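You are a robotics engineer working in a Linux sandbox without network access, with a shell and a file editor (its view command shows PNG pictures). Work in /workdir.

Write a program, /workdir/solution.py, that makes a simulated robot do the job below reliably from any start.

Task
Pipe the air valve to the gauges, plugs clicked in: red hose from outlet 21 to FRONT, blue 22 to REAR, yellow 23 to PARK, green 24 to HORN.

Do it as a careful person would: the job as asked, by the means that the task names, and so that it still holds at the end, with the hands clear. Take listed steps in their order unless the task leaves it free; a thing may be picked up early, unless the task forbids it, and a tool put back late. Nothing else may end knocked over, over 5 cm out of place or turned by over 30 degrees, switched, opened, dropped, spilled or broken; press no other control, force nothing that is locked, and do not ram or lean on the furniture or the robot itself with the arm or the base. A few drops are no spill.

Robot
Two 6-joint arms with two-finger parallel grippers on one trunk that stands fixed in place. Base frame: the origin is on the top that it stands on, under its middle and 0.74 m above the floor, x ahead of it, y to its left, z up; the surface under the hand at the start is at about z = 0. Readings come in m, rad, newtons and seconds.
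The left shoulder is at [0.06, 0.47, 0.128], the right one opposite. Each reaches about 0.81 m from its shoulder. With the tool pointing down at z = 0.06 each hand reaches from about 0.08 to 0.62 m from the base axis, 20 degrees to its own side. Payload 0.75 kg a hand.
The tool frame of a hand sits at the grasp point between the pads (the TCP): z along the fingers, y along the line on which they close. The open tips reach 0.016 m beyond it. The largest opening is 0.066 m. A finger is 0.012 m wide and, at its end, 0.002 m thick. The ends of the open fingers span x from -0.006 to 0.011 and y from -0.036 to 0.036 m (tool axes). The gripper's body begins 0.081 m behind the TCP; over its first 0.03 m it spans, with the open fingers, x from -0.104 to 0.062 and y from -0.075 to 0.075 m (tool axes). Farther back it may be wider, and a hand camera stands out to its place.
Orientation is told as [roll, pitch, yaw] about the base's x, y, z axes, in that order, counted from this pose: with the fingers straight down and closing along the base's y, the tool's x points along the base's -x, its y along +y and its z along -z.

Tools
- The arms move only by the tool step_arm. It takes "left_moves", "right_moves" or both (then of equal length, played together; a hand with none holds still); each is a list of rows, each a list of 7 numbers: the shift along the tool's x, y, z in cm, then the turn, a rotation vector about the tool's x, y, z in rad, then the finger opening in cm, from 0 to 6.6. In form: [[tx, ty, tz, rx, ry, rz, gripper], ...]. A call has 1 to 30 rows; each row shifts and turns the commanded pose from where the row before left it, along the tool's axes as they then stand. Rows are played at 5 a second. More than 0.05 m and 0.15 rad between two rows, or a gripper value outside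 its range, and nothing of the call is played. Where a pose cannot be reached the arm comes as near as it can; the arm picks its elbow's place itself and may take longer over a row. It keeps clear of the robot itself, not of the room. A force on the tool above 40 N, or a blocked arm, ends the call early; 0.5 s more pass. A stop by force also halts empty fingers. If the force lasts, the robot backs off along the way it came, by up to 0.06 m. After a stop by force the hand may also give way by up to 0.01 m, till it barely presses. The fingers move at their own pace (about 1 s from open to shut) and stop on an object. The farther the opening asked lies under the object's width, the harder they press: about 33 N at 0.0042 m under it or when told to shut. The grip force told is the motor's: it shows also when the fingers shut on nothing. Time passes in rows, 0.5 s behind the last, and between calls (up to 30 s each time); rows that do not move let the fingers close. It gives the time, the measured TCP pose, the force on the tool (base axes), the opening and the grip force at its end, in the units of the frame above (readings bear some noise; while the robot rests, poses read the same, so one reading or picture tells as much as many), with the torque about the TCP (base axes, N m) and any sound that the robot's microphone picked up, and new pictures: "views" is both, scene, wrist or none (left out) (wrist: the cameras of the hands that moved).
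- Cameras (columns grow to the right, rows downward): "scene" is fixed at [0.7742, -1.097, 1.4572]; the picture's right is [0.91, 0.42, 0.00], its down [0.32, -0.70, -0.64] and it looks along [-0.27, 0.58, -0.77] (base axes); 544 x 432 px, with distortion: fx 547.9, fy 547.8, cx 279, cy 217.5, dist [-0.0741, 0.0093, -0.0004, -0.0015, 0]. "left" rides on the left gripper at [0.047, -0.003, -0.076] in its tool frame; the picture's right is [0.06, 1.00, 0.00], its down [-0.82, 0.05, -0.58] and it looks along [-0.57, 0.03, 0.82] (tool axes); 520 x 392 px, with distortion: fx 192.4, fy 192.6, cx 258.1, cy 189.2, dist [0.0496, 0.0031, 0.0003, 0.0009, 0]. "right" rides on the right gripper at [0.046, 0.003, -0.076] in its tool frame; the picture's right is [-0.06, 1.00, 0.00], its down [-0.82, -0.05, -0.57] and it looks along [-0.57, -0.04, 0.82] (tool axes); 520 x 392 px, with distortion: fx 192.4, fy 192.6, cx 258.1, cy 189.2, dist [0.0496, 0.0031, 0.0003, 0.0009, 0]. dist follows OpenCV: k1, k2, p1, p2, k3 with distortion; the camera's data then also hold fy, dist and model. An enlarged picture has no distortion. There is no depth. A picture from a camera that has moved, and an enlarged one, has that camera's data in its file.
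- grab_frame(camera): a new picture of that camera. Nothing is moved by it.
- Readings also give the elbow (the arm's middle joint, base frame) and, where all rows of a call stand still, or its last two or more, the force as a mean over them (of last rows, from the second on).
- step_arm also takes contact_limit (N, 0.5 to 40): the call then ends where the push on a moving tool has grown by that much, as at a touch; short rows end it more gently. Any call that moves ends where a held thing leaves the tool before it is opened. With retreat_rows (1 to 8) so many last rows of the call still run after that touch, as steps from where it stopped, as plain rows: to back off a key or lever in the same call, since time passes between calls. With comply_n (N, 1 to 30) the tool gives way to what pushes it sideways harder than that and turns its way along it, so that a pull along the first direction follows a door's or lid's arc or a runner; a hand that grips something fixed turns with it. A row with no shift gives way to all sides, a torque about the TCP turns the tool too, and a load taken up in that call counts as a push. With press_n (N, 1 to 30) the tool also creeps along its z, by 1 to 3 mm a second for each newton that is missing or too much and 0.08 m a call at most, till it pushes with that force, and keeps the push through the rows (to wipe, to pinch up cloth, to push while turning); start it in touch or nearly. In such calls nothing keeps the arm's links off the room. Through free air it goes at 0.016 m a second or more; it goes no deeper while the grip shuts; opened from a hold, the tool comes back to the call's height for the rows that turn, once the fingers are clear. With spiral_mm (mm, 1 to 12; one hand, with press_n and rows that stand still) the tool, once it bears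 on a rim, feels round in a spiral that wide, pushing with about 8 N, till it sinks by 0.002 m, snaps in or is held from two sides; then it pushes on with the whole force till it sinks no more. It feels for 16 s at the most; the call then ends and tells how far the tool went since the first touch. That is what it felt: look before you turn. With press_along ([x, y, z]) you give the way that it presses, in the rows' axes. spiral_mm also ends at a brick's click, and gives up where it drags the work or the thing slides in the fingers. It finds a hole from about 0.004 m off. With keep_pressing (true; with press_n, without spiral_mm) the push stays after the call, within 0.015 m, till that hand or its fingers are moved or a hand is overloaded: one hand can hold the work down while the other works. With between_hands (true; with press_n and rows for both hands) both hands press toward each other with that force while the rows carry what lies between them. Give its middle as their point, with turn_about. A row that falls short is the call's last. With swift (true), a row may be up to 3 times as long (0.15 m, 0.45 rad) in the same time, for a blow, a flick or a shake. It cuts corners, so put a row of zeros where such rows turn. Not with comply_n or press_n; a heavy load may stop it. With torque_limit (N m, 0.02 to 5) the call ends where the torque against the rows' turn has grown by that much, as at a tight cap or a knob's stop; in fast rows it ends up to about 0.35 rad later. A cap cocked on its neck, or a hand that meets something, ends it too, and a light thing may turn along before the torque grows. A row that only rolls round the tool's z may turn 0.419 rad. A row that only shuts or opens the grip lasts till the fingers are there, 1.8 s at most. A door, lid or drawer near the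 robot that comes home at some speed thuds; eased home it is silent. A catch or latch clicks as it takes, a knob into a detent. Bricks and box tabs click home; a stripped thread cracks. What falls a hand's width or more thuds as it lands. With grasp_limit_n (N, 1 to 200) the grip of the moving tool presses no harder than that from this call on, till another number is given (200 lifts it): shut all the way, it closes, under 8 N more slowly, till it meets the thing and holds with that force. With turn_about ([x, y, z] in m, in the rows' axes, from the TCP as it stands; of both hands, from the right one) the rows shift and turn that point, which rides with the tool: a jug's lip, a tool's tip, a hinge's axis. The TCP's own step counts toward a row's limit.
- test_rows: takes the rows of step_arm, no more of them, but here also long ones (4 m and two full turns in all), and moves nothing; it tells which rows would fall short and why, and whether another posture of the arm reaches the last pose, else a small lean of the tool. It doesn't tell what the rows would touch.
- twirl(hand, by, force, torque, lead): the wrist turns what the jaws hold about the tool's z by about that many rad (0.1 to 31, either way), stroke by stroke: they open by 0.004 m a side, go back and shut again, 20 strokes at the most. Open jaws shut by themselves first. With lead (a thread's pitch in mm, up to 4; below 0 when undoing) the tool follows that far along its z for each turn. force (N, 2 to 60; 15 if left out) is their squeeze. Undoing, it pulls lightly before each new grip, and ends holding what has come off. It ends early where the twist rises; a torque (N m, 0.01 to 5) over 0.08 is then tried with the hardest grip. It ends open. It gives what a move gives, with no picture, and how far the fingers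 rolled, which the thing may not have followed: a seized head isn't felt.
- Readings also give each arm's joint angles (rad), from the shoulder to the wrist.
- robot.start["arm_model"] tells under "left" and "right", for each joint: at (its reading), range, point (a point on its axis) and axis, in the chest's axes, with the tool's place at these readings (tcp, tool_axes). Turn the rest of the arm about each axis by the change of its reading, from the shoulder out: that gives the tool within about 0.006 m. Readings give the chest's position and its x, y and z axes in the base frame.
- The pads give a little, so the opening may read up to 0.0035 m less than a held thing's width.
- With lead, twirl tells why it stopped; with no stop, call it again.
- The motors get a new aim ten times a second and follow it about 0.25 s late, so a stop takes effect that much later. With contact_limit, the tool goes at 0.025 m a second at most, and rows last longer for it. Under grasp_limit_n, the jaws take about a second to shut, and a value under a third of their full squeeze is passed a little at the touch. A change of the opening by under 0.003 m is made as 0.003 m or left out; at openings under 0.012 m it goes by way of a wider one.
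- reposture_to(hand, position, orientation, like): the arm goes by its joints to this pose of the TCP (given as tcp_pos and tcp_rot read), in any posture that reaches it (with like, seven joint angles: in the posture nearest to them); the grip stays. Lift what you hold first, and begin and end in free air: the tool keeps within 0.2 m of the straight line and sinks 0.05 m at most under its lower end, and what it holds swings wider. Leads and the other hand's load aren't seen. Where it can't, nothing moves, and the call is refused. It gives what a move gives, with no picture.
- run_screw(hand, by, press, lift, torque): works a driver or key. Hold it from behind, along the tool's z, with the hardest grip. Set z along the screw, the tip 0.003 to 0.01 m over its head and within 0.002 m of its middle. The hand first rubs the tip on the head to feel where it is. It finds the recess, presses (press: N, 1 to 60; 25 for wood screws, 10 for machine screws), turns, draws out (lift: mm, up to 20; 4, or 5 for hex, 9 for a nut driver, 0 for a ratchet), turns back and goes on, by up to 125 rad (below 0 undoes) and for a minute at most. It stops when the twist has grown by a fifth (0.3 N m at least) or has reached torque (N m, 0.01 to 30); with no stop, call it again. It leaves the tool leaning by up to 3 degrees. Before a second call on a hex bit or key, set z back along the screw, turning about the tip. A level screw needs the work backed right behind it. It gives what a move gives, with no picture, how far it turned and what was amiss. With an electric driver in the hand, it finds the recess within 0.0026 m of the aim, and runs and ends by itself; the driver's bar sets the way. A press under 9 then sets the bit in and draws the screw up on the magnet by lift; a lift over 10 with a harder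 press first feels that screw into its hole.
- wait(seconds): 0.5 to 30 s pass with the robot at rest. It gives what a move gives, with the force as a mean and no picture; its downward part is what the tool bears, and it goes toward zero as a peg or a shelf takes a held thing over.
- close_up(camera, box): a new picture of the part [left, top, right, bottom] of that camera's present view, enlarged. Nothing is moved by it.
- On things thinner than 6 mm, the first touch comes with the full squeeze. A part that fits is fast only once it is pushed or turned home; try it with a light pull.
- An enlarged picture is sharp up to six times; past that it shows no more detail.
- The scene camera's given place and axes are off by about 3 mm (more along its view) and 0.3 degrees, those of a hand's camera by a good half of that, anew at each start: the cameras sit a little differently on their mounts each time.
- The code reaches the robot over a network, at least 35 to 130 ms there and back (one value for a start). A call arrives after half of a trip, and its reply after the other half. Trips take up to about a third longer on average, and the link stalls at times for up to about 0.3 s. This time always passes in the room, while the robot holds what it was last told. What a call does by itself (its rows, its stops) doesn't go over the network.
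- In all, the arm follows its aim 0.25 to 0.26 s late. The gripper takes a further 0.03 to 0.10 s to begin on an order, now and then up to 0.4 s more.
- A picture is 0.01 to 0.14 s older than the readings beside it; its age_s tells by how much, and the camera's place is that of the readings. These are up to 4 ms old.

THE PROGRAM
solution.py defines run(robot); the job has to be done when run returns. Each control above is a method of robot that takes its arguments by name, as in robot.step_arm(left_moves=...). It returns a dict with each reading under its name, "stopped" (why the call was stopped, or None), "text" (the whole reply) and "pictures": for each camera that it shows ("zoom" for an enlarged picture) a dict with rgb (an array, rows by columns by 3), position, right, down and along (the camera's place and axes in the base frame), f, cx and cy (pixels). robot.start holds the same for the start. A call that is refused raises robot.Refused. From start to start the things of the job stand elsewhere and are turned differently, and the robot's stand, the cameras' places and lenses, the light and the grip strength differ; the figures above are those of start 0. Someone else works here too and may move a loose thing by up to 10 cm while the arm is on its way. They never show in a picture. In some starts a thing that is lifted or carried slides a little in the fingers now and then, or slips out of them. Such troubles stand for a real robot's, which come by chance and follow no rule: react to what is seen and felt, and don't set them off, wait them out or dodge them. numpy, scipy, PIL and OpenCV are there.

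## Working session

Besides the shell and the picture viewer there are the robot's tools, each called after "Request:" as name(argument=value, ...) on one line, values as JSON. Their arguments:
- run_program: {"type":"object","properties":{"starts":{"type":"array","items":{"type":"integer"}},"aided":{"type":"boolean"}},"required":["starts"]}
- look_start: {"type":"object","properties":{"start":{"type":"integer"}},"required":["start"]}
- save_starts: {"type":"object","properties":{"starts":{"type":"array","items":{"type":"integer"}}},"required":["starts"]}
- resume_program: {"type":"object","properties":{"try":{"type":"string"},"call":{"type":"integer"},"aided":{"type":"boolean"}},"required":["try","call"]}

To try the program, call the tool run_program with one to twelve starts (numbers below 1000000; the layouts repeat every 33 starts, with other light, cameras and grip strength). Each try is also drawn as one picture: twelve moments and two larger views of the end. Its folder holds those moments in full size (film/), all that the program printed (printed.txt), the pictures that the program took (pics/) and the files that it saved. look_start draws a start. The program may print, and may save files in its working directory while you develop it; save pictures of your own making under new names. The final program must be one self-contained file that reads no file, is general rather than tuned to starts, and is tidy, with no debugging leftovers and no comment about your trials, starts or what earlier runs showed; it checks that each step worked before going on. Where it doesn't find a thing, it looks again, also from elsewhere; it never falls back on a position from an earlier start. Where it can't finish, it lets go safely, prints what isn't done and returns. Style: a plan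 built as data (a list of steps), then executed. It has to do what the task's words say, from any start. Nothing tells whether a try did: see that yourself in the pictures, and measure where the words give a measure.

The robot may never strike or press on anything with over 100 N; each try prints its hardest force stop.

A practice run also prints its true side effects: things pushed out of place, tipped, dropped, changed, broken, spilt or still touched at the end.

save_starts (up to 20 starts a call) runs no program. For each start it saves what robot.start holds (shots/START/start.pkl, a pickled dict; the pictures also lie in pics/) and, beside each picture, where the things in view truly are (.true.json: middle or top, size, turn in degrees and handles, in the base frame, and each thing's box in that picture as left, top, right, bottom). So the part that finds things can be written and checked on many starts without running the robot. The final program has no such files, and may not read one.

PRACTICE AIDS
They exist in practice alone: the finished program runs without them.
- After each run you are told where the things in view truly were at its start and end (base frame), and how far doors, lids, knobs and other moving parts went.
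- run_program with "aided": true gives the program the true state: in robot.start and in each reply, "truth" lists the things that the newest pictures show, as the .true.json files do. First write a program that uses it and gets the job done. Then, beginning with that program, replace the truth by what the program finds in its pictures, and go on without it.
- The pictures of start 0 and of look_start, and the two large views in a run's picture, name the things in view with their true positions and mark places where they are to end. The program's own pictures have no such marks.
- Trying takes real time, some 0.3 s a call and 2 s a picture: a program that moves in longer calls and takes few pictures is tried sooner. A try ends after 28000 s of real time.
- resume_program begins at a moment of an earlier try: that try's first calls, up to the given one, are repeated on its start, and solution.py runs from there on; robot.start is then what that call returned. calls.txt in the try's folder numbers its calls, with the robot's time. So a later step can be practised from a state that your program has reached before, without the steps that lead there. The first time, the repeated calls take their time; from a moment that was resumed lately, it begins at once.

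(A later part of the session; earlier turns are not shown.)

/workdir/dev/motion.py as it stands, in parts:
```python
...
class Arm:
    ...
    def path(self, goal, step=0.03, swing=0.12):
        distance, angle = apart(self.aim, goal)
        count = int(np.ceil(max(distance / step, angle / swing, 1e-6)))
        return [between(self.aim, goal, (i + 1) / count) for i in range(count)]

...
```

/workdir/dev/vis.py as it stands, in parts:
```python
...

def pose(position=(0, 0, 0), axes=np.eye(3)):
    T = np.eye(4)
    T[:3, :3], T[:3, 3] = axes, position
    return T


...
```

View /workdir/view/a.png

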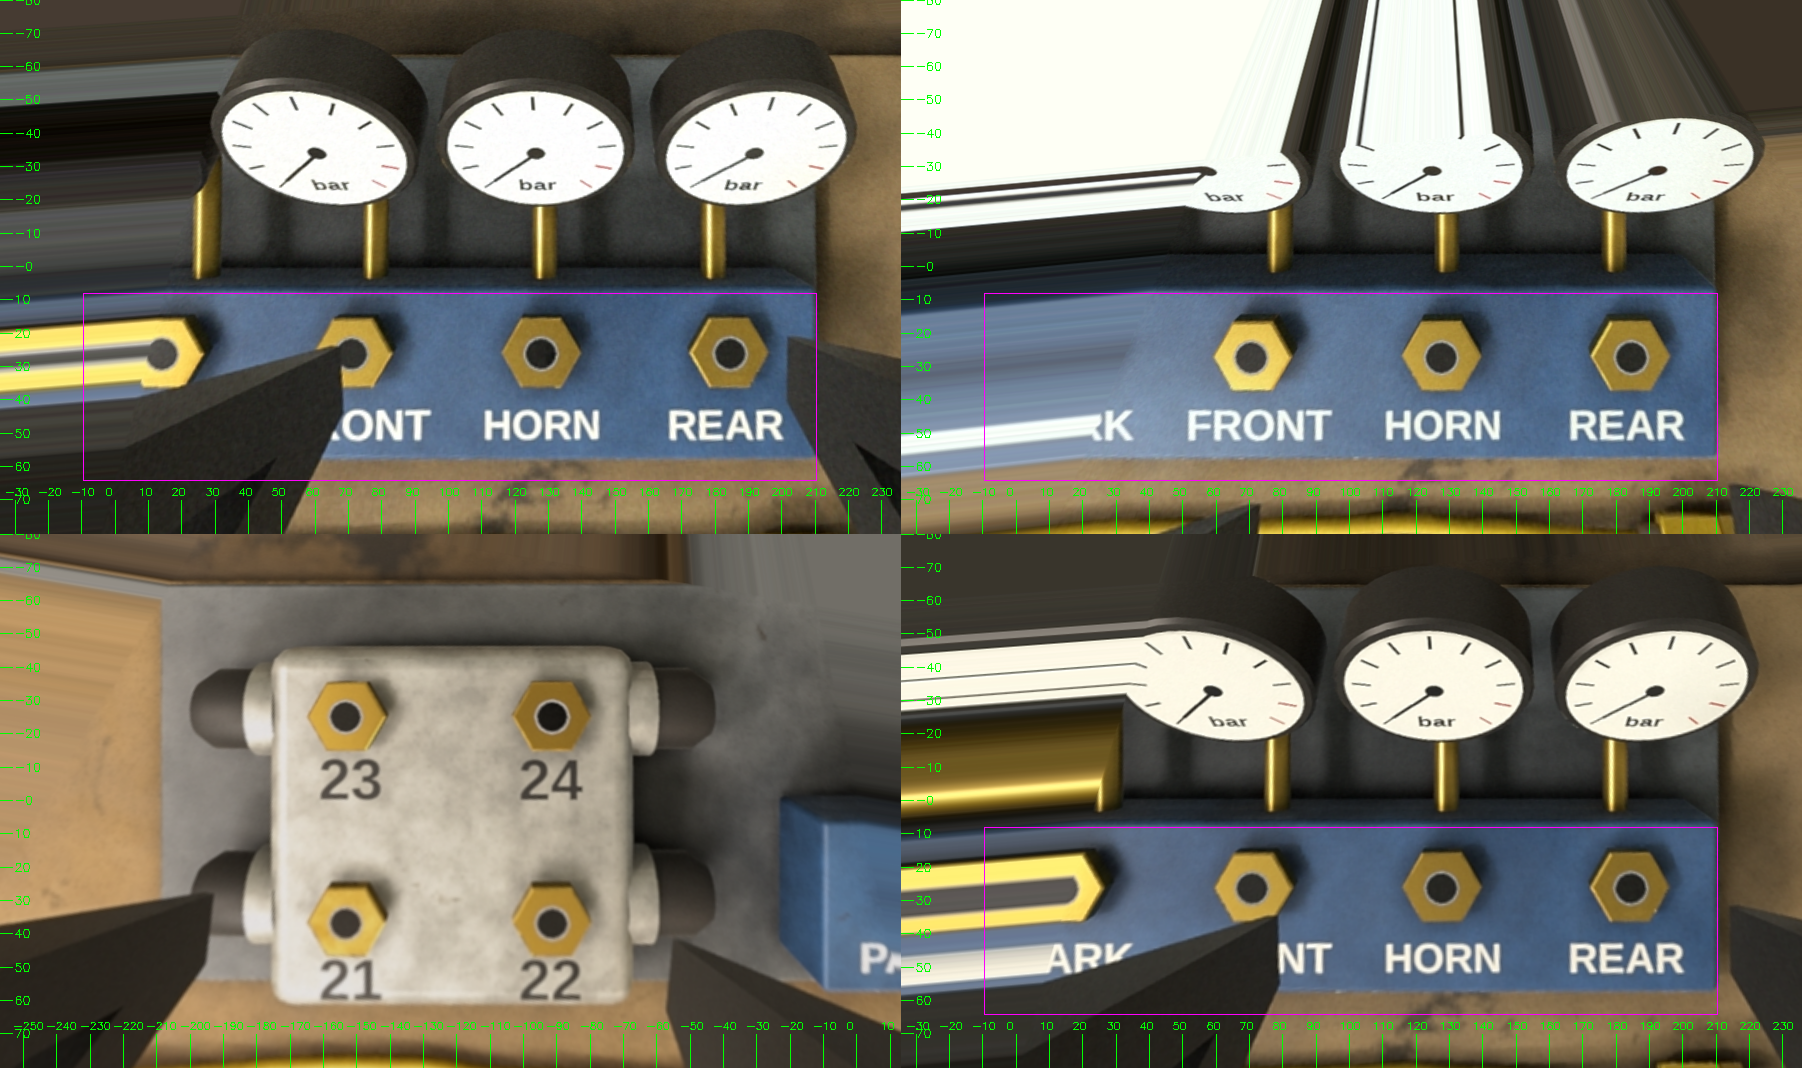

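```bash
cd /workdir; mkdir -p src; cat > src/1_head.py <<'EOF'
"""Pipes the air valve to the gauges.

Each hose is taken by its two plugs, one in each hand, bent into an arch and clicked in, the valve end first.
The hand cameras find plugs and ports by fitting their edges; the plan is a list of steps, rebuilt after any mishap.
"""
from collections import namedtuple

import cv2
import numpy as np
from scipy.spatial.transform import Rotation

MM, DEG = 0.001, np.pi / 180
UP = np.array([0.0, 0.0, 1.0])

HOSES = {"red": ("21", "FRONT"), "blue": ("22", "REAR"), "yellow": ("23", "PARK"), "green": ("24", "HORN")}

# The rig's frame lies level with the ports' mouths: x toward the hoses, y from the valve to the gauges.
# Each port has the hand that serves it and the side it comes from, clear of the plugs seated before.
Port = namedtuple("Port", "x y side heading")
PORTS = {
    "21": Port(0.034, -0.152, "right", -90 * DEG), "FRONT": Port(0.024, 0.073, "left", 70 * DEG),
    "22": Port(0.034, -0.092, "right", -155 * DEG), "REAR": Port(0.024, 0.183, "left", 80 * DEG),
    "23": Port(-0.026, -0.152, "right", -95 * DEG), "PARK": Port(0.024, 0.018, "left", 27 * DEG),
    "24": Port(-0.026, -0.092, "right", -155 * DEG), "HORN": Port(0.024, 0.128, "left", 27 * DEG),
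}
RIG_HEIGHT, BOARD_HEIGHT = 0.059, 0.012
MANIFOLD = np.array([[0.0075, -0.0095], [0.0573, -0.0095], [0.0573, 0.210], [0.0075, 0.210]])

# The plug's frame: z along the nose, from the front of the collar; x through two corners of the hexagon.
PLUG_TIP, PLUG_MIDDLE, PLUG_TAIL = (np.array([0.0, 0.0, z * MM]) for z in (13.3, -17.0, -35.0))
PLUG_RADIUS, HOSE_LENGTH = 8.4 * MM, 0.46
GRIP_LEAN = 38 * DEG


class Trouble(Exception):
    """A step did not work."""


# ---------------------------------------------------------------- geometry

inv = np.linalg.inv


def unit(v):
    return v / np.linalg.norm(v, axis=-1, keepdims=True)


def turn(vector):
    return Rotation.from_rotvec(vector).as_matrix()


def turn_of(axes):
    return Rotation.from_matrix(axes).as_rotvec()


def about_y(angle):
    return turn([0, angle, 0])


def about_z(angle):
    return turn([0, 0, angle])


def pose(position=(0, 0, 0), axes=np.eye(3)):
    T = np.eye(4)
    T[:3, :3], T[:3, 3] = axes, position
    return T


def carry(T, points):
    return np.asarray(points, float) @ T[:3, :3].T + T[:3, 3]


def placed(axes, point, at):
    """The pose with these axes whose `point` lies `at` the given place."""
    return pose(at - axes @ point, axes)


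def apart(A, B):
    return np.linalg.norm(A[:3, 3] - B[:3, 3]), np.linalg.norm(turn_of(A[:3, :3].T @ B[:3, :3]))


def axes_along(axis, up=UP):
    """Axes with z along `axis` and y toward `up`."""
    x = unit(np.cross(up, axis) + 1e-9)
    return np.column_stack([x, np.cross(axis, x), axis])


def levelled(T, point, height=RIG_HEIGHT):
    """T turned about its `point` to lie level, at the rig's height."""
    return placed(about_z(np.arctan2(-T[0, 1], T[1, 1])), point, np.r_[carry(T, point)[:2], height])


def mouth(name):
    return np.array([PORTS[name].x, PORTS[name].y, 0.0])
EOF
cat > src/2_vision.py <<'EOF'


# ---------------------------------------------------------------- edge models: rows of a point and its direction

def line(a, b, step=1.0 * MM, trim=0.6 * MM):
    length = np.linalg.norm(b - a)
    along = np.linspace(trim, length - trim, max(2, int(length / step)))[:, None]
    return np.hstack([a + along * (b - a) / length, np.tile((b - a) / length, (len(along), 1))])


def circle(radius, z, angles):
    c, s, o = np.cos(angles), np.sin(angles), np.zeros(len(angles))
    return np.column_stack([radius * c, radius * s, o + z, -s, c, o])


def hexagon(radius, z, phase=0.0):
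    return circle(radius, z, phase + np.arange(6) * np.pi / 3)[:, :3]


def facing(corners, eye):
    middle = (corners + np.roll(corners, -1, 0)) / 2
    return np.sum(unit(middle * [1, 1, 0]) * unit(eye - middle), axis=1)


def flanks(radius, z0, z1, eye):
    view, half = np.arctan2(eye[1], eye[0]), np.arccos(min(1.0, radius / np.hypot(*eye[:2])))
    sides = circle(radius, 0, np.array([view - half, view + half]))[:, :3]
    return [line(side + z0 * UP, side + z1 * UP, trim=0.3 * MM) for side in sides]


def plug_edges(eye):
    edges = []
    for radius, front, back in ((8.66 * MM, 0, -7 * MM), (8.36 * MM, -7.6 * MM, -27 * MM)):
        a, b = hexagon(radius, front), hexagon(radius, back)
        seen = facing(a, eye) > 0.12
        for i in range(6):
            if seen[i] or seen[i - 1]:
                edges.append(line(a[i], b[i], 1.5 * MM))
            if seen[i]:
                edges.append(line(b[i], b[(i + 1) % 6]))
            if seen[i] and front == 0:
                edges.append(line(a[i], a[(i + 1) % 6]))
    for radius, z0, z1 in ((3.87, 2.5, 5.5), (3.87, 8.2, 11.5), (4.85, -34.5, -29.0)):
        edges += flanks(radius * MM, z0 * MM, z1 * MM, eye)
    return np.vstack(edges)


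def port_edges(eye, empty):
    top, rim, foot = (hexagon(r * MM, z * MM, np.pi / 6) for r, z in ((10.65, 0), (11.45, -0.8), (11.45, -6)))
    side, rise = facing(rim, eye), unit(eye)[2]
    around = np.linspace(0, 2 * np.pi, 24, endpoint=False)
    edges = [circle(radius * MM, 0, around) for radius in (5.1, 4.2) if empty]
    for i in range(6):
        outline = foot if side[i] > 0 else rim if side[i] + 0.87 * rise > 0 else top
        if empty or side[i] > 0:
            edges.append(line(outline[i], outline[(i + 1) % 6], 1.5 * MM, 1.0 * MM))
        if (side[i] > 0) != (side[i - 1] > 0) and rise < 0.8:
            edges.append(line(rim[i], foot[i]))
    return np.vstack(edges + [np.zeros((0, 6))])


def rig_edges(side, seated):
    """The model of one hand's half of the rig."""
    names = [name for name, port in PORTS.items() if port.side == side]
    top = np.c_[MANIFOLD, np.full(4, -6 * MM)]
    outline = [line(top[i - 1], top[i], 4 * MM, 3 * MM) for i in range(4) if side == "left"]
    return lambda eye: np.vstack(
        outline + [port_edges(eye - mouth(name), name not in seated) + [*mouth(name), 0, 0, 0] for name in names])


# ---------------------------------------------------------------- pictures

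class View:
    """An enlarged, undistorted picture. Poses that go in and come out are in the base frame."""

    def __init__(self, picture):
        self.rgb = cv2.GaussianBlur(picture["rgb"].astype(np.float32), (0, 0), 0.8)
        self.f, self.centre = picture["f"], np.array([picture["cx"], picture["cy"]])
        self.size = np.array(self.rgb.shape[1::-1])
        self.camera = camera_pose(picture)
        r, g, b = cv2.split(self.rgb)
        grey = (r + g + b) / 3
        self.gain = 1 / (cv2.GaussianBlur(grey, (0, 0), 12) + 25)
        self.layers = cv2.merge([grey, r - g, (r + g) / 2 - b])

    def project(self, points):
        return points[..., :2] / np.maximum(points[..., 2:], 1e-3) * self.f + self.centre

    def pixels(self, points):
        return self.project(carry(inv(self.camera), points))

    def inside(self, uv):
        return np.all((uv >= 2) & (uv < self.size - 3), axis=-1)

    @staticmethod
    def sample(image, uv):
        return cv2.remap(image, np.clip(uv, -9, 9999).astype(np.float32), None, cv2.INTER_LINEAR,
                         borderMode=cv2.BORDER_REPLICATE)

    def mask(self, colour):
        r, g, b = cv2.split(np.log(self.rgb + 12))
        red, blue = r - g, b - g
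        masks = {"red": (red > 0.55) & (blue > -0.7), "green": (red < -0.3) & (blue < 0.05),
                 "blue": (blue > 0.15) & (blue - red > 0.4), "yellow": (blue < -0.7) & (red < 0.35)}
        return (masks[colour] & (self.rgb.max(2) > 30)).astype(np.uint8)

    def outline(self, model, T):
        """The model's edge points in view (camera frame), their pixels and the edges' normals in the picture."""
        T = inv(self.camera) @ T
        edges = model(inv(T)[:3, 3])
        points = carry(T, edges[:, :3])
        uv = self.project(points)
        along = self.project(points + 1e-4 * edges[:, 3:] @ T[:3, :3].T) - uv
        keep = self.inside(uv) & (points[:, 2] > 0.02)
        return points[keep], uv[keep], unit(along[keep] + 1e-9) @ [[0, 1], [-1, 0]], len(edges)

    def edge_offsets(self, uv, normal, reach):
        """How far along each normal the nearest clear edge lies, and how clear it is."""
        steps = np.arange(-reach - 1.5, reach + 1.6, 0.5)
        across = uv[:, None] + steps[:, None] * normal[:, None]
        along = (normal @ [[0, 1], [-1, 0]])[:, None]
        profile = sum(self.sample(self.layers, across + k * along) for k in (-1.5, 0, 1.5)) / 3
        slope = np.linalg.norm(profile[:, 2:] - profile[:, :-2], axis=2) * self.sample(self.gain, uv[:, None])
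        left, mid, right, steps = slope[:, :-2], slope[:, 1:-1], slope[:, 2:], steps[2:-2]
        merit = np.where((mid >= left) & (mid > right), np.sqrt(mid) * np.exp(-(steps / (reach + 1)) ** 2), 0)
        at = np.arange(len(uv)), merit.argmax(1)
        bend = np.maximum(2 * mid[at] - left[at] - right[at], 1e-6)
        offset = steps[at[1]] + 0.25 * np.clip((right[at] - left[at]) / bend, -1, 1)
        return offset, np.where(merit[at] > 0, np.clip(mid[at] / 0.04 - 0.25, 0, 1), 0)

    def refine(self, model, T, pivot, slack):
        """Pulls the model onto the picture's edges. Gives its pose and the share of its edges that match."""
        axes, to_camera = T[:3, :3], inv(self.camera)
        prior = np.r_[np.full(3, 1 / 0.02), np.full(3, 1 / slack)] ** 2
        for reach in (6, 5, 4, 3, 2, 2, 1.5, 1.5):
            points, uv, normal, _ = self.outline(model, T)
            if len(uv) < 20:
                return T, 0.0
            offset, strength = self.edge_offsets(uv, normal, reach)
            push = np.c_[normal, -np.sum(normal * points[:, :2], 1) / points[:, 2]] * self.f / points[:, 2:]
            lever = points - carry(to_camera @ T, pivot)
            J = np.hstack([push @ to_camera[:3, :3], np.cross(lever, push) @ to_camera[:3, :3]])
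            drift, step = np.r_[0, 0, 0, turn_of(T[:3, :3] @ axes.T)], np.zeros(6)
            for scale in (reach, reach / 2, reach / 3):
                weight = strength / (1 + ((offset - J @ step) / scale) ** 2) ** 2 / 4
                step = np.linalg.solve(J.T @ (J * weight[:, None]) + np.diag(prior),
                                       J.T @ (weight * offset) - prior * drift)
            T = placed(turn(step[3:]) @ T[:3, :3], pivot, carry(T, pivot) + step[:3])
        _, uv, normal, total = self.outline(model, T)
        if len(uv) < 20:
            return T, 0.0
        offset, strength = self.edge_offsets(uv, normal, 2)
        return T, float(np.sum(strength * np.exp(-(offset / 1.2) ** 2)) / total)

    def edge_directions(self):
        gx, gy = (cv2.Sobel(self.layers, cv2.CV_32F, *d, scale=1 / 8) * self.gain[..., None] for d in ((1, 0), (0, 1)))
        xx, yy, xy = (gx * gx).sum(2), (gy * gy).sum(2), (gx * gy).sum(2)
        return cv2.GaussianBlur(cv2.merge([xx - yy, 2 * xy]) / (xx + yy + 0.03 ** 2)[..., None], (0, 0), 1.5)

    def locate(self, model, guess, pivot, reach, turns=((0, 0, 0),), depths=(1.0,), slack=0.08, keep=5):
        """The best fit within `reach` (m, across the view) of the guess, tried at several turns and distances."""
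        eye, centre = self.camera[:3, 3], carry(guess, pivot)
        ray = carry(inv(self.camera), centre)
        span = int(np.clip(reach * self.f / max(ray[2], 0.02), 2, 200))
        field = cv2.copyMakeBorder(self.edge_directions(), *[span] * 4, cv2.BORDER_CONSTANT, value=0)
        starts = []
        for T in (placed(guess[:3, :3] @ turn(t), pivot, eye + d * (centre - eye)) for t in turns for d in depths):
            _, uv, normal, total = self.outline(model, T)
            if len(uv) < 20:
                continue
            xy = np.rint(uv).astype(int)
            low, high = xy.min(0), xy.max(0) + 1
            template = np.zeros((*(high - low)[::-1], 2), np.float32)
            np.add.at(template, tuple((xy - low).T[::-1]), np.c_[normal ** 2 @ [1, -1], 2 * normal.prod(1)])
            window = field[low[1]:high[1] + 2 * span, low[0]:high[0] + 2 * span]
            _, score, _, at = cv2.minMaxLoc(cv2.matchTemplate(window, template, cv2.TM_CCORR))
            shift = np.array([at[0] - span, at[1] - span, 0]) * ray[2] / self.f
            swing = turn(self.camera[:3, :3] @ np.cross(unit(ray), unit(ray + shift)))
            starts.append((score / total, placed(swing, eye, eye) @ T))
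        starts.sort(key=lambda start: -start[0])
        fits = [self.refine(model, T, pivot, slack) for _, T in starts[:keep]]
        return max(fits, key=lambda fit: fit[1], default=(guess, 0.0))

    def manifold(self):
        """A rough pose of the rig, from the blue top of its manifold; None if that is not in view."""
        step, low = 2 * MM, np.array([-0.05, -0.6])
        x, y = np.meshgrid(*(start + step * np.arange(n) for start, n in zip(low, (350, 600))), indexing="ij")
        uv = self.pixels(np.dstack([x, y, np.full_like(x, RIG_HEIGHT - 0.012)]))
        blue = (self.sample(self.mask("blue"), uv) * self.inside(uv)).astype(np.float32)
        middle, grid = MANIFOLD.mean(0), np.moveaxis(np.mgrid[-75:76, -75:76], 0, 2) * step
        best = (0.3, None)
        for yaw in np.arange(-45, 46, 2) * DEG:
            beyond = np.max(np.abs(grid @ about_z(yaw)[:2, :2]) - (MANIFOLD[2] - middle), axis=2)
            template = np.where(beyond < 0, 1.0, np.where(beyond < 0.015, -0.5, 0.0)) / np.sum(beyond < 0)
            _, score, _, at = cv2.minMaxLoc(cv2.filter2D(blue, -1, template, borderType=cv2.BORDER_CONSTANT))
            if score > best[0]:
                best = score, placed(about_z(yaw), np.r_[middle, 0], np.r_[low + step * np.array(at[::-1]), RIG_HEIGHT])
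        return best[1]

    def lumps(self, colour):
        """Places where that colour is as thick as a plug's body lying low over the table."""
        mask = cv2.morphologyEx(self.mask(colour), cv2.MORPH_CLOSE, np.ones((3, 3), np.uint8))
        thickness = cv2.distanceTransform(mask, cv2.DIST_L2, cv2.DIST_MASK_PRECISE)
        places = []
        for _ in range(40):
            _, radius, _, at = cv2.minMaxLoc(thickness)
            if radius < 2.5:
                break
            cv2.circle(thickness, at, int(2.5 * radius), 0, -1)
            ray = np.r_[(np.array(at) - self.centre) / self.f, 1]
            place = carry(self.camera, ray * self.f * PLUG_RADIUS / radius)
            eye = self.camera[:3, 3]
            share = (BOARD_HEIGHT + PLUG_RADIUS - eye[2]) / (place[2] - eye[2])
            if 0.65 < share < 2.0:
                places.append(eye + (place - eye) * (share if share < 1.15 else 1))
        return places

    def plug_near(self, place, colour):
        """The plug of that colour at about this place, however it is turned; None if there is none."""
        ray = unit(place - self.camera[:3, 3])
        seeds = [axes_along(about_z(heading) @ about_y(dip) @ [1, 0, 0], -ray) @ about_z(roll)
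                 for heading in np.arange(0, 360, 10) * DEG for dip in (0, 35 * DEG) for roll in (-20 * DEG, 0, 20 * DEG)]
        plug, match = self.locate(plug_edges, pose(place - PLUG_MIDDLE), PLUG_MIDDLE, 0.010,
                                  [turn_of(seed) for seed in seeds], slack=0.3, keep=8)
        plug, match = self.locate(plug_edges, plug, PLUG_MIDDLE, 0.003, rolls(), (0.92, 1, 1.08), slack=0.2)
        return plug if match > 0.5 and self.shows(plug, colour) else None

    def shows(self, plug, colour):
        body = np.outer(np.linspace(-0.023, -0.011, 9), UP)
        return self.sample(self.mask(colour), self.pixels(carry(plug, body))[None]).mean() > 0.5


def camera_pose(picture):
    axes = np.array([picture["right"], picture["down"], picture["along"]]).T
    return pose(picture["position"], Rotation.from_matrix(axes).as_matrix())


def rolls():
    return [roll * DEG * UP for roll in (0, -15, 15, 30)]
EOF
cat > src/3_arms.py <<'EOF'


# ---------------------------------------------------------------- arms

SIDES = {"right": -1, "left": 1}
UPPER_ARM, FOREARM, HAND = np.array([0.0595, 0.0, 0.3]), 0.3, 0.1997
JOINT_RANGE = np.array([[-3.0, -1.77, 0.45, -3.0, 0.1, -3.0], [3.0, 1.18, 3.0, 3.0, 2.17, 3.0]])
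JOINT_STIFFNESS = np.array([55.0, 230.0, 220.0, 50.0, 100.0, 20.0])


def tool_axes(heading, lean):
    """Fingers down with the camera toward `heading`, then swung toward the camera's side by `lean`."""
    return about_z(heading) @ np.diag([1.0, -1.0, -1.0]) @ about_y(lean)


def shoulder(side):
    return np.array([0.06, 0.47 * SIDES[side], 0.128])


def forward(side, q):
    upper = about_z(q[0]) @ about_y(q[1])
    fore = upper @ about_y(q[2])
    axes = fore @ about_z(q[3]) @ about_y(q[4]) @ about_z(q[5])
    return pose(shoulder(side) + upper @ UPPER_ARM + FOREARM * fore[:, 2] + HAND * axes[:, 2], axes)


def inverse(side, T):
    """Joint angles for a tool pose; one too far away gives a straight elbow, which is outside JOINT_RANGE."""
    upper, skew = np.linalg.norm(UPPER_ARM), np.arctan2(UPPER_ARM[0], UPPER_ARM[2])
    wrist = carry(T, [0, 0, -HAND]) - shoulder(side)
    bend = np.arccos(np.clip((wrist @ wrist - upper ** 2 - FOREARM ** 2) / (2 * upper * FOREARM), -1, 1))
    swing = np.arctan2(wrist[1], wrist[0])
    lift = np.arctan2(np.hypot(*wrist[:2]), wrist[2]) - np.arctan2(FOREARM * np.sin(bend), upper + FOREARM * np.cos(bend))
    M = (about_z(swing) @ about_y(lift + bend)).T @ T[:3, :3]
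    return np.array([swing, lift - skew, bend + skew, np.arctan2(M[1, 2], M[0, 2]),
                     np.arccos(np.clip(M[2, 2], -1, 1)), np.arctan2(M[2, 1], -M[2, 0])])


def reaches(side, *poses):
    joints = np.array([inverse(side, T) for T in poses])
    return bool(np.all((joints > JOINT_RANGE[0]) & (joints < JOINT_RANGE[1])))


def loaded(side, T, point, force):
    """The pose to command so that the soft joints leave the tool at T while its `point` pushes with `force`."""
    q = inverse(side, T)
    lever = np.array([carry(forward(side, q + d), point) - carry(T, point) for d in 1e-5 * np.eye(6)]) / 1e-5
    return forward(side, q + lever @ force / JOINT_STIFFNESS)


def leg(side, A, B, count):
    """Poses after A up to B: the fingertips go straight, the wrist turns as its joints would."""
    a, b = inverse(side, A), inverse(side, B)
    return [pose(A[:3, 3] + share * (B[:3, 3] - A[:3, 3]), forward(side, a + share * (b - a))[:3, :3])
            for share in np.arange(1, count + 1) / count]


def rows_needed(side, A, B, step):
    poses = [A] + leg(side, A, B, 10)
    distance, angle = 10 * np.max([apart(*pair) for pair in zip(poses, poses[1:])], axis=0)
    joint = np.abs(inverse(side, A) - inverse(side, B)).max()
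    return int(np.ceil(max(distance / step, angle / 0.12, joint / 0.16, 1)))


def swirl(T, radius, count):
    """A level spiral that closes in on T. It shakes the joints out of their friction."""
    return [pose(about_z(i * np.pi / 3.5) @ [radius * (1 - i / (count - 1)), 0, 0]) @ T for i in range(count)]


class Arm:
    """`at` is the measured tool pose, `aim` the commanded one, `held` the plug's pose in the tool's frame."""

    def __init__(self, robot, side):
        self.robot, self.side = robot, side
        self.read(robot.start)
        self.aim, self.opening = self.at, 6.6
        self.lens = robot.start["pictures"][side]
        self.mount = inv(self.at) @ camera_pose(self.lens)
        self.rig = self.held = None

    def read(self, reply):
        axes = Rotation.from_euler("xyz", reply[f"{self.side}_tcp_rot"]).as_matrix() @ np.diag([-1, 1, -1])
        self.at = pose(reply[f"{self.side}_tcp_pos"], axes)
        self.width, self.force = reply[f"{self.side}_width"], np.array(reply[f"{self.side}_wrist_force"])

    def rows(self, poses):
        steps = [inv(A) @ B for A, B in zip([self.aim] + poses, poses)]
        self.aim = poses[-1]
        return [[float(v) for v in (*100 * step[:3, 3], *turn_of(step[:3, :3]), self.opening)] for step in steps]

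    def look(self, point=None, span=None):
        """A picture `span` metres wide around the point, or the whole view."""
        size = np.array(self.lens["rgb"].shape[1::-1])
        corner, zoom = np.zeros(2), 1.0
        if point is not None:
            ray = carry(inv(self.at @ self.mount), point)
            ray[2] = max(ray[2], 0.02)
            zoom = np.clip(size[0] * ray[2] / (span * self.lens["f"]), 1, 5.5)
            centre = ray[:2] / ray[2] * self.lens["f"] + [self.lens["cx"], self.lens["cy"]]
            corner = np.clip(centre - size / zoom / 2, 0, size - size / zoom)
        box = [int(v) for v in (*corner, *(corner + size / zoom))]
        view = View(self.robot.close_up(camera=self.side, box=box)["pictures"]["zoom"])
        self.at = view.camera @ inv(self.mount)
        return view

    def gazing(self, point, axes, distance):
        """The tool pose with these axes from which the camera sees the point just ahead of the fingers."""
        return placed(axes, carry(self.mount, distance * unit(np.array([0, -0.52, 1]))), point)
EOF
cat > dev/h1.py <<'EOF'
import sys,pickle,json,time; sys.path.insert(0,'/workdir/dev')
exec(open('/workdir/src/1_head.py').read()+open('/workdir/src/2_vision.py').read()+open('/workdir/src/3_arms.py').read())
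np.set_printoptions(precision=2,suppress=True,linewidth=180)
def truth(s):
    T=json.load(open(f'/workdir/shots/{s}/pics/000_scene.true.json'))['things']
    r=[x for x in T if x['name'].endswith('rig')][0]
    return pose([*r['centre'][:2],0.059],about_z(np.radians(r['yaw']-90))),T
def undist(p):
    K=np.array([[p['f'],0,p['cx']],[0,p['fy'],p['cy']],[0,0,1]]);K2=K.copy();K2[1,1]=p['f']
    return dict(p,rgb=cv2.undistort(p['rgb'],K,np.array(p['dist']),None,K2))
if __name__=='__main__':
    for name,port in PORTS.items():
        for h,out in ((0,0),(0.06,0.05),(0.24,0.05)):
            Q=[]
            for s in range(33):
                W,_=truth(s);R=W[:3,:3]@tool_axes(port.heading,GRIP_LEAN-np.pi/2)
                p=carry(W,mouth(name)+about_z(port.heading)@[out,0,h-0.012])
                Q.append(inverse(port.side,placed(R,np.array([0.026,0,0.031]),p)))
            print(name,h,np.min(Q,0),np.max(Q,0))
    for s in range(33):
        st=pickle.load(open(f'/workdir/shots/{s}/start.pkl','rb'));W,_=truth(s);o=[]
        for side in SIDES:
            t=time.time();v=View(undist(st['pictures'][side]));M=v.manifold()
            o.append(None if M is None else np.r_[(carry(M,[.03,.1,0])-carry(W,[.03,.1,0]))[:2]*1000,np.degrees(turn_of((M@inv(W))[:3,:3])[2])].round())
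        print(s,o,round(time.time()-t,2),end=' | ' if s%2==0 else '\n')
EOF
python dev/h1.py
```

```text
21 0 [ 0.27 -0.1   1.99  1.16  0.33 -2.2 ] [ 1.03  0.27  2.51  1.57  1.01 -1.82]
21 0.06 [ 0.07 -0.31  2.07  0.98  0.41 -2.05] [ 0.97  0.05  2.46  1.21  1.24 -1.45]
21 0.24 [ 0.07 -0.47  1.61  0.51  0.84 -1.54] [ 0.97 -0.09  1.95  0.91  1.62 -0.67]
FRONT 0 [-0.9   0.03  1.75 -1.3   0.73  1.81] [-0.31  0.42  2.35 -0.97  1.23  2.29]
FRONT 0.06 [-0.79 -0.1   1.78 -1.12  0.86  1.69] [-0.15  0.25  2.24 -0.85  1.46  2.19]
FRONT 0.24 [-0.79 -0.25  1.31 -0.91  1.21  1.14] [-0.15  0.15  1.77 -0.8   1.85  1.72]
22 0 [ 1.13 -0.09  1.45 -1.74  0.46  1.71] [ 1.46  0.59  2.49 -1.06  0.97  2.15]
22 0.06 [ 1.27 -0.39  1.47 -1.21  0.6   1.62] [ 1.56  0.45  2.52 -0.99  1.1   1.81]
22 0.24 [ 1.27 -0.54  0.92 -0.85  1.03  0.88] [ 1.56  0.41  2.   -0.66  1.47  1.25]
REAR 0 [-0.76 -0.08  2.18 -1.44  0.66  2.03] [ 0.12  0.15  2.48 -0.85  1.33  2.41]
REAR 0.06 [-0.62 -0.3   2.15 -1.16  0.82  1.79] [ 0.31 -0.02  2.44 -0.74  1.58  2.33]
REAR 0.24 [-0.62 -0.45  1.68 -0.91  1.19  1.17] [ 0.31 -0.17  1.94 -0.81  2.02  1.88]
23 0 [ 0.33 -0.33  2.12  1.27  0.12 -2.27] [ 1.23  0.19  2.73  2.19  0.9  -2.  ]
23 0.06 [ 0.08 -0.63  2.22  0.88  0.15 -1.99] [ 1.21 -0.08  2.67  1.21  1.2  -0.97]
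23 0.24 [ 0.08 -0.73  1.75  0.18  0.73 -1.44] [ 1.21 -0.24  2.1   0.91  1.59 -0.22]
PARK 0 [-0.91  0.4   0.61 -0.9   1.46  1.74] [-0.57  1.03  1.78 -0.68  1.7   2.4 ]
PARK 0.06 [-0.82  0.38  0.2  -0.94  1.64  1.54] [-0.48  1.14  1.58 -0.66  2.01  2.31]
PARK 0.24 [-0.82  0.32  0.2  -1.13  2.01  1.24] [-0.48  0.88  1.07 -0.88  2.3   1.84]
24 0 [ 1.38 -0.16  1.42 -1.55  0.62  1.78] [ 1.6   0.6   2.58 -1.03  1.07  2.16]
24 0.06 [ 1.55 -0.45  1.42 -1.15  0.85  1.71] [ 1.8   0.48  2.56 -0.97  1.21  1.92]
24 0.24 [ 1.55 -0.59  0.84 -0.88  1.21  1.12] [ 1.8   0.46  2.03 -0.8   1.58  1.36]
HORN 0 [-0.77  0.28  1.33 -0.88  1.42  2.08] [-0.32  0.65  1.98 -0.52  1.71  2.6 ]
HORN 0.06 [-0.68  0.27  1.11 -0.85  1.62  1.99] [-0.23  0.66  1.75 -0.5   1.95  2.54]
HORN 0.24 [-0.68  0.17  0.2  -1.14  2.    1.31] [-0.23  0.83  1.28 -0.75  2.42  2.13]
0 [array([  3., -32.,   0.]), None] 0.59 | 1 [array([-11., -17.,   2.]), None] 0.59
2 [array([ -6., -13.,   2.]), array([-6., 19., -4.])] 0.57 | 3 [array([ 16., -60.,  -3.]), array([-2.,  2.,  1.])] 0.58
4 [array([  3., -14.,   1.]), array([-7., 38.,  3.])] 0.58 | 5 [array([  7., -20.,  -2.]), array([ 1., 14.,  0.])] 0.57
6 [array([ 12., -16.,  -1.]), None] 0.57 | 7 [array([-15., -17.,   3.]), array([15., 67., -1.])] 0.58
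8 [array([ 2., -3.,  4.]), array([-8., 53., -0.])] 0.55 | 9 [None, None] 0.55
10 [None, array([5., 0., 2.])] 0.59 | 11 [None, array([ 9., 20.,  1.])] 0.56
12 [array([ -9., -31.,  -1.]), array([-17.,  15.,  -1.])] 0.57 | 13 [array([ -4., -59.,  -4.]), array([-4., -2.,  2.])] 0.6
14 [array([  8., -33.,  -2.]), array([ 0.,  7., -2.])] 0.58 | 15 [array([-6.,  9., -0.]), None] 0.59
16 [array([-5., -5.,  1.]), None] 0.58 | 17 [array([  8., -62.,  -1.]), array([-24.,  56.,  -1.])] 0.6
18 [array([  1., -66.,   1.]), array([ 7., 32., -1.])] 0.58 | 19 [array([ -9., -39.,   1.]), None] 0.57
20 [None, array([-10., -11.,   4.])] 0.59 | 21 [None, array([-4., 89.,  1.])] 0.6
22 [None, array([-6., 70., -0.])] 0.55 | 23 [array([ 7., -7., -1.]), array([ -9., -21.,  -1.])] 0.61
24 [array([-28., -49.,   1.]), array([ 4., -1.,  3.])] 0.59 | 25 [array([ 18., -51.,  -1.]), array([-8.,  3., -1.])] 0.59
26 [array([ -3., -32.,  -2.]), array([ 3., -4., -0.])] 0.61 | 27 [None, array([ 3.,  5., -5.])] 0.62
28 [array([-24., -20.,   2.]), None] 0.58 | 29 [array([ -5., -31.,   3.]), array([-7., 13.,  3.])] 0.58
30 [array([ 5., -8.,  1.]), array([-9.,  8.,  1.])] 0.59 | 31 [None, array([-2., -8.,  0.])] 0.59
32 [array([10.,  4., -4.]), array([ 4., 30.,  0.])] 0.57 | 
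```

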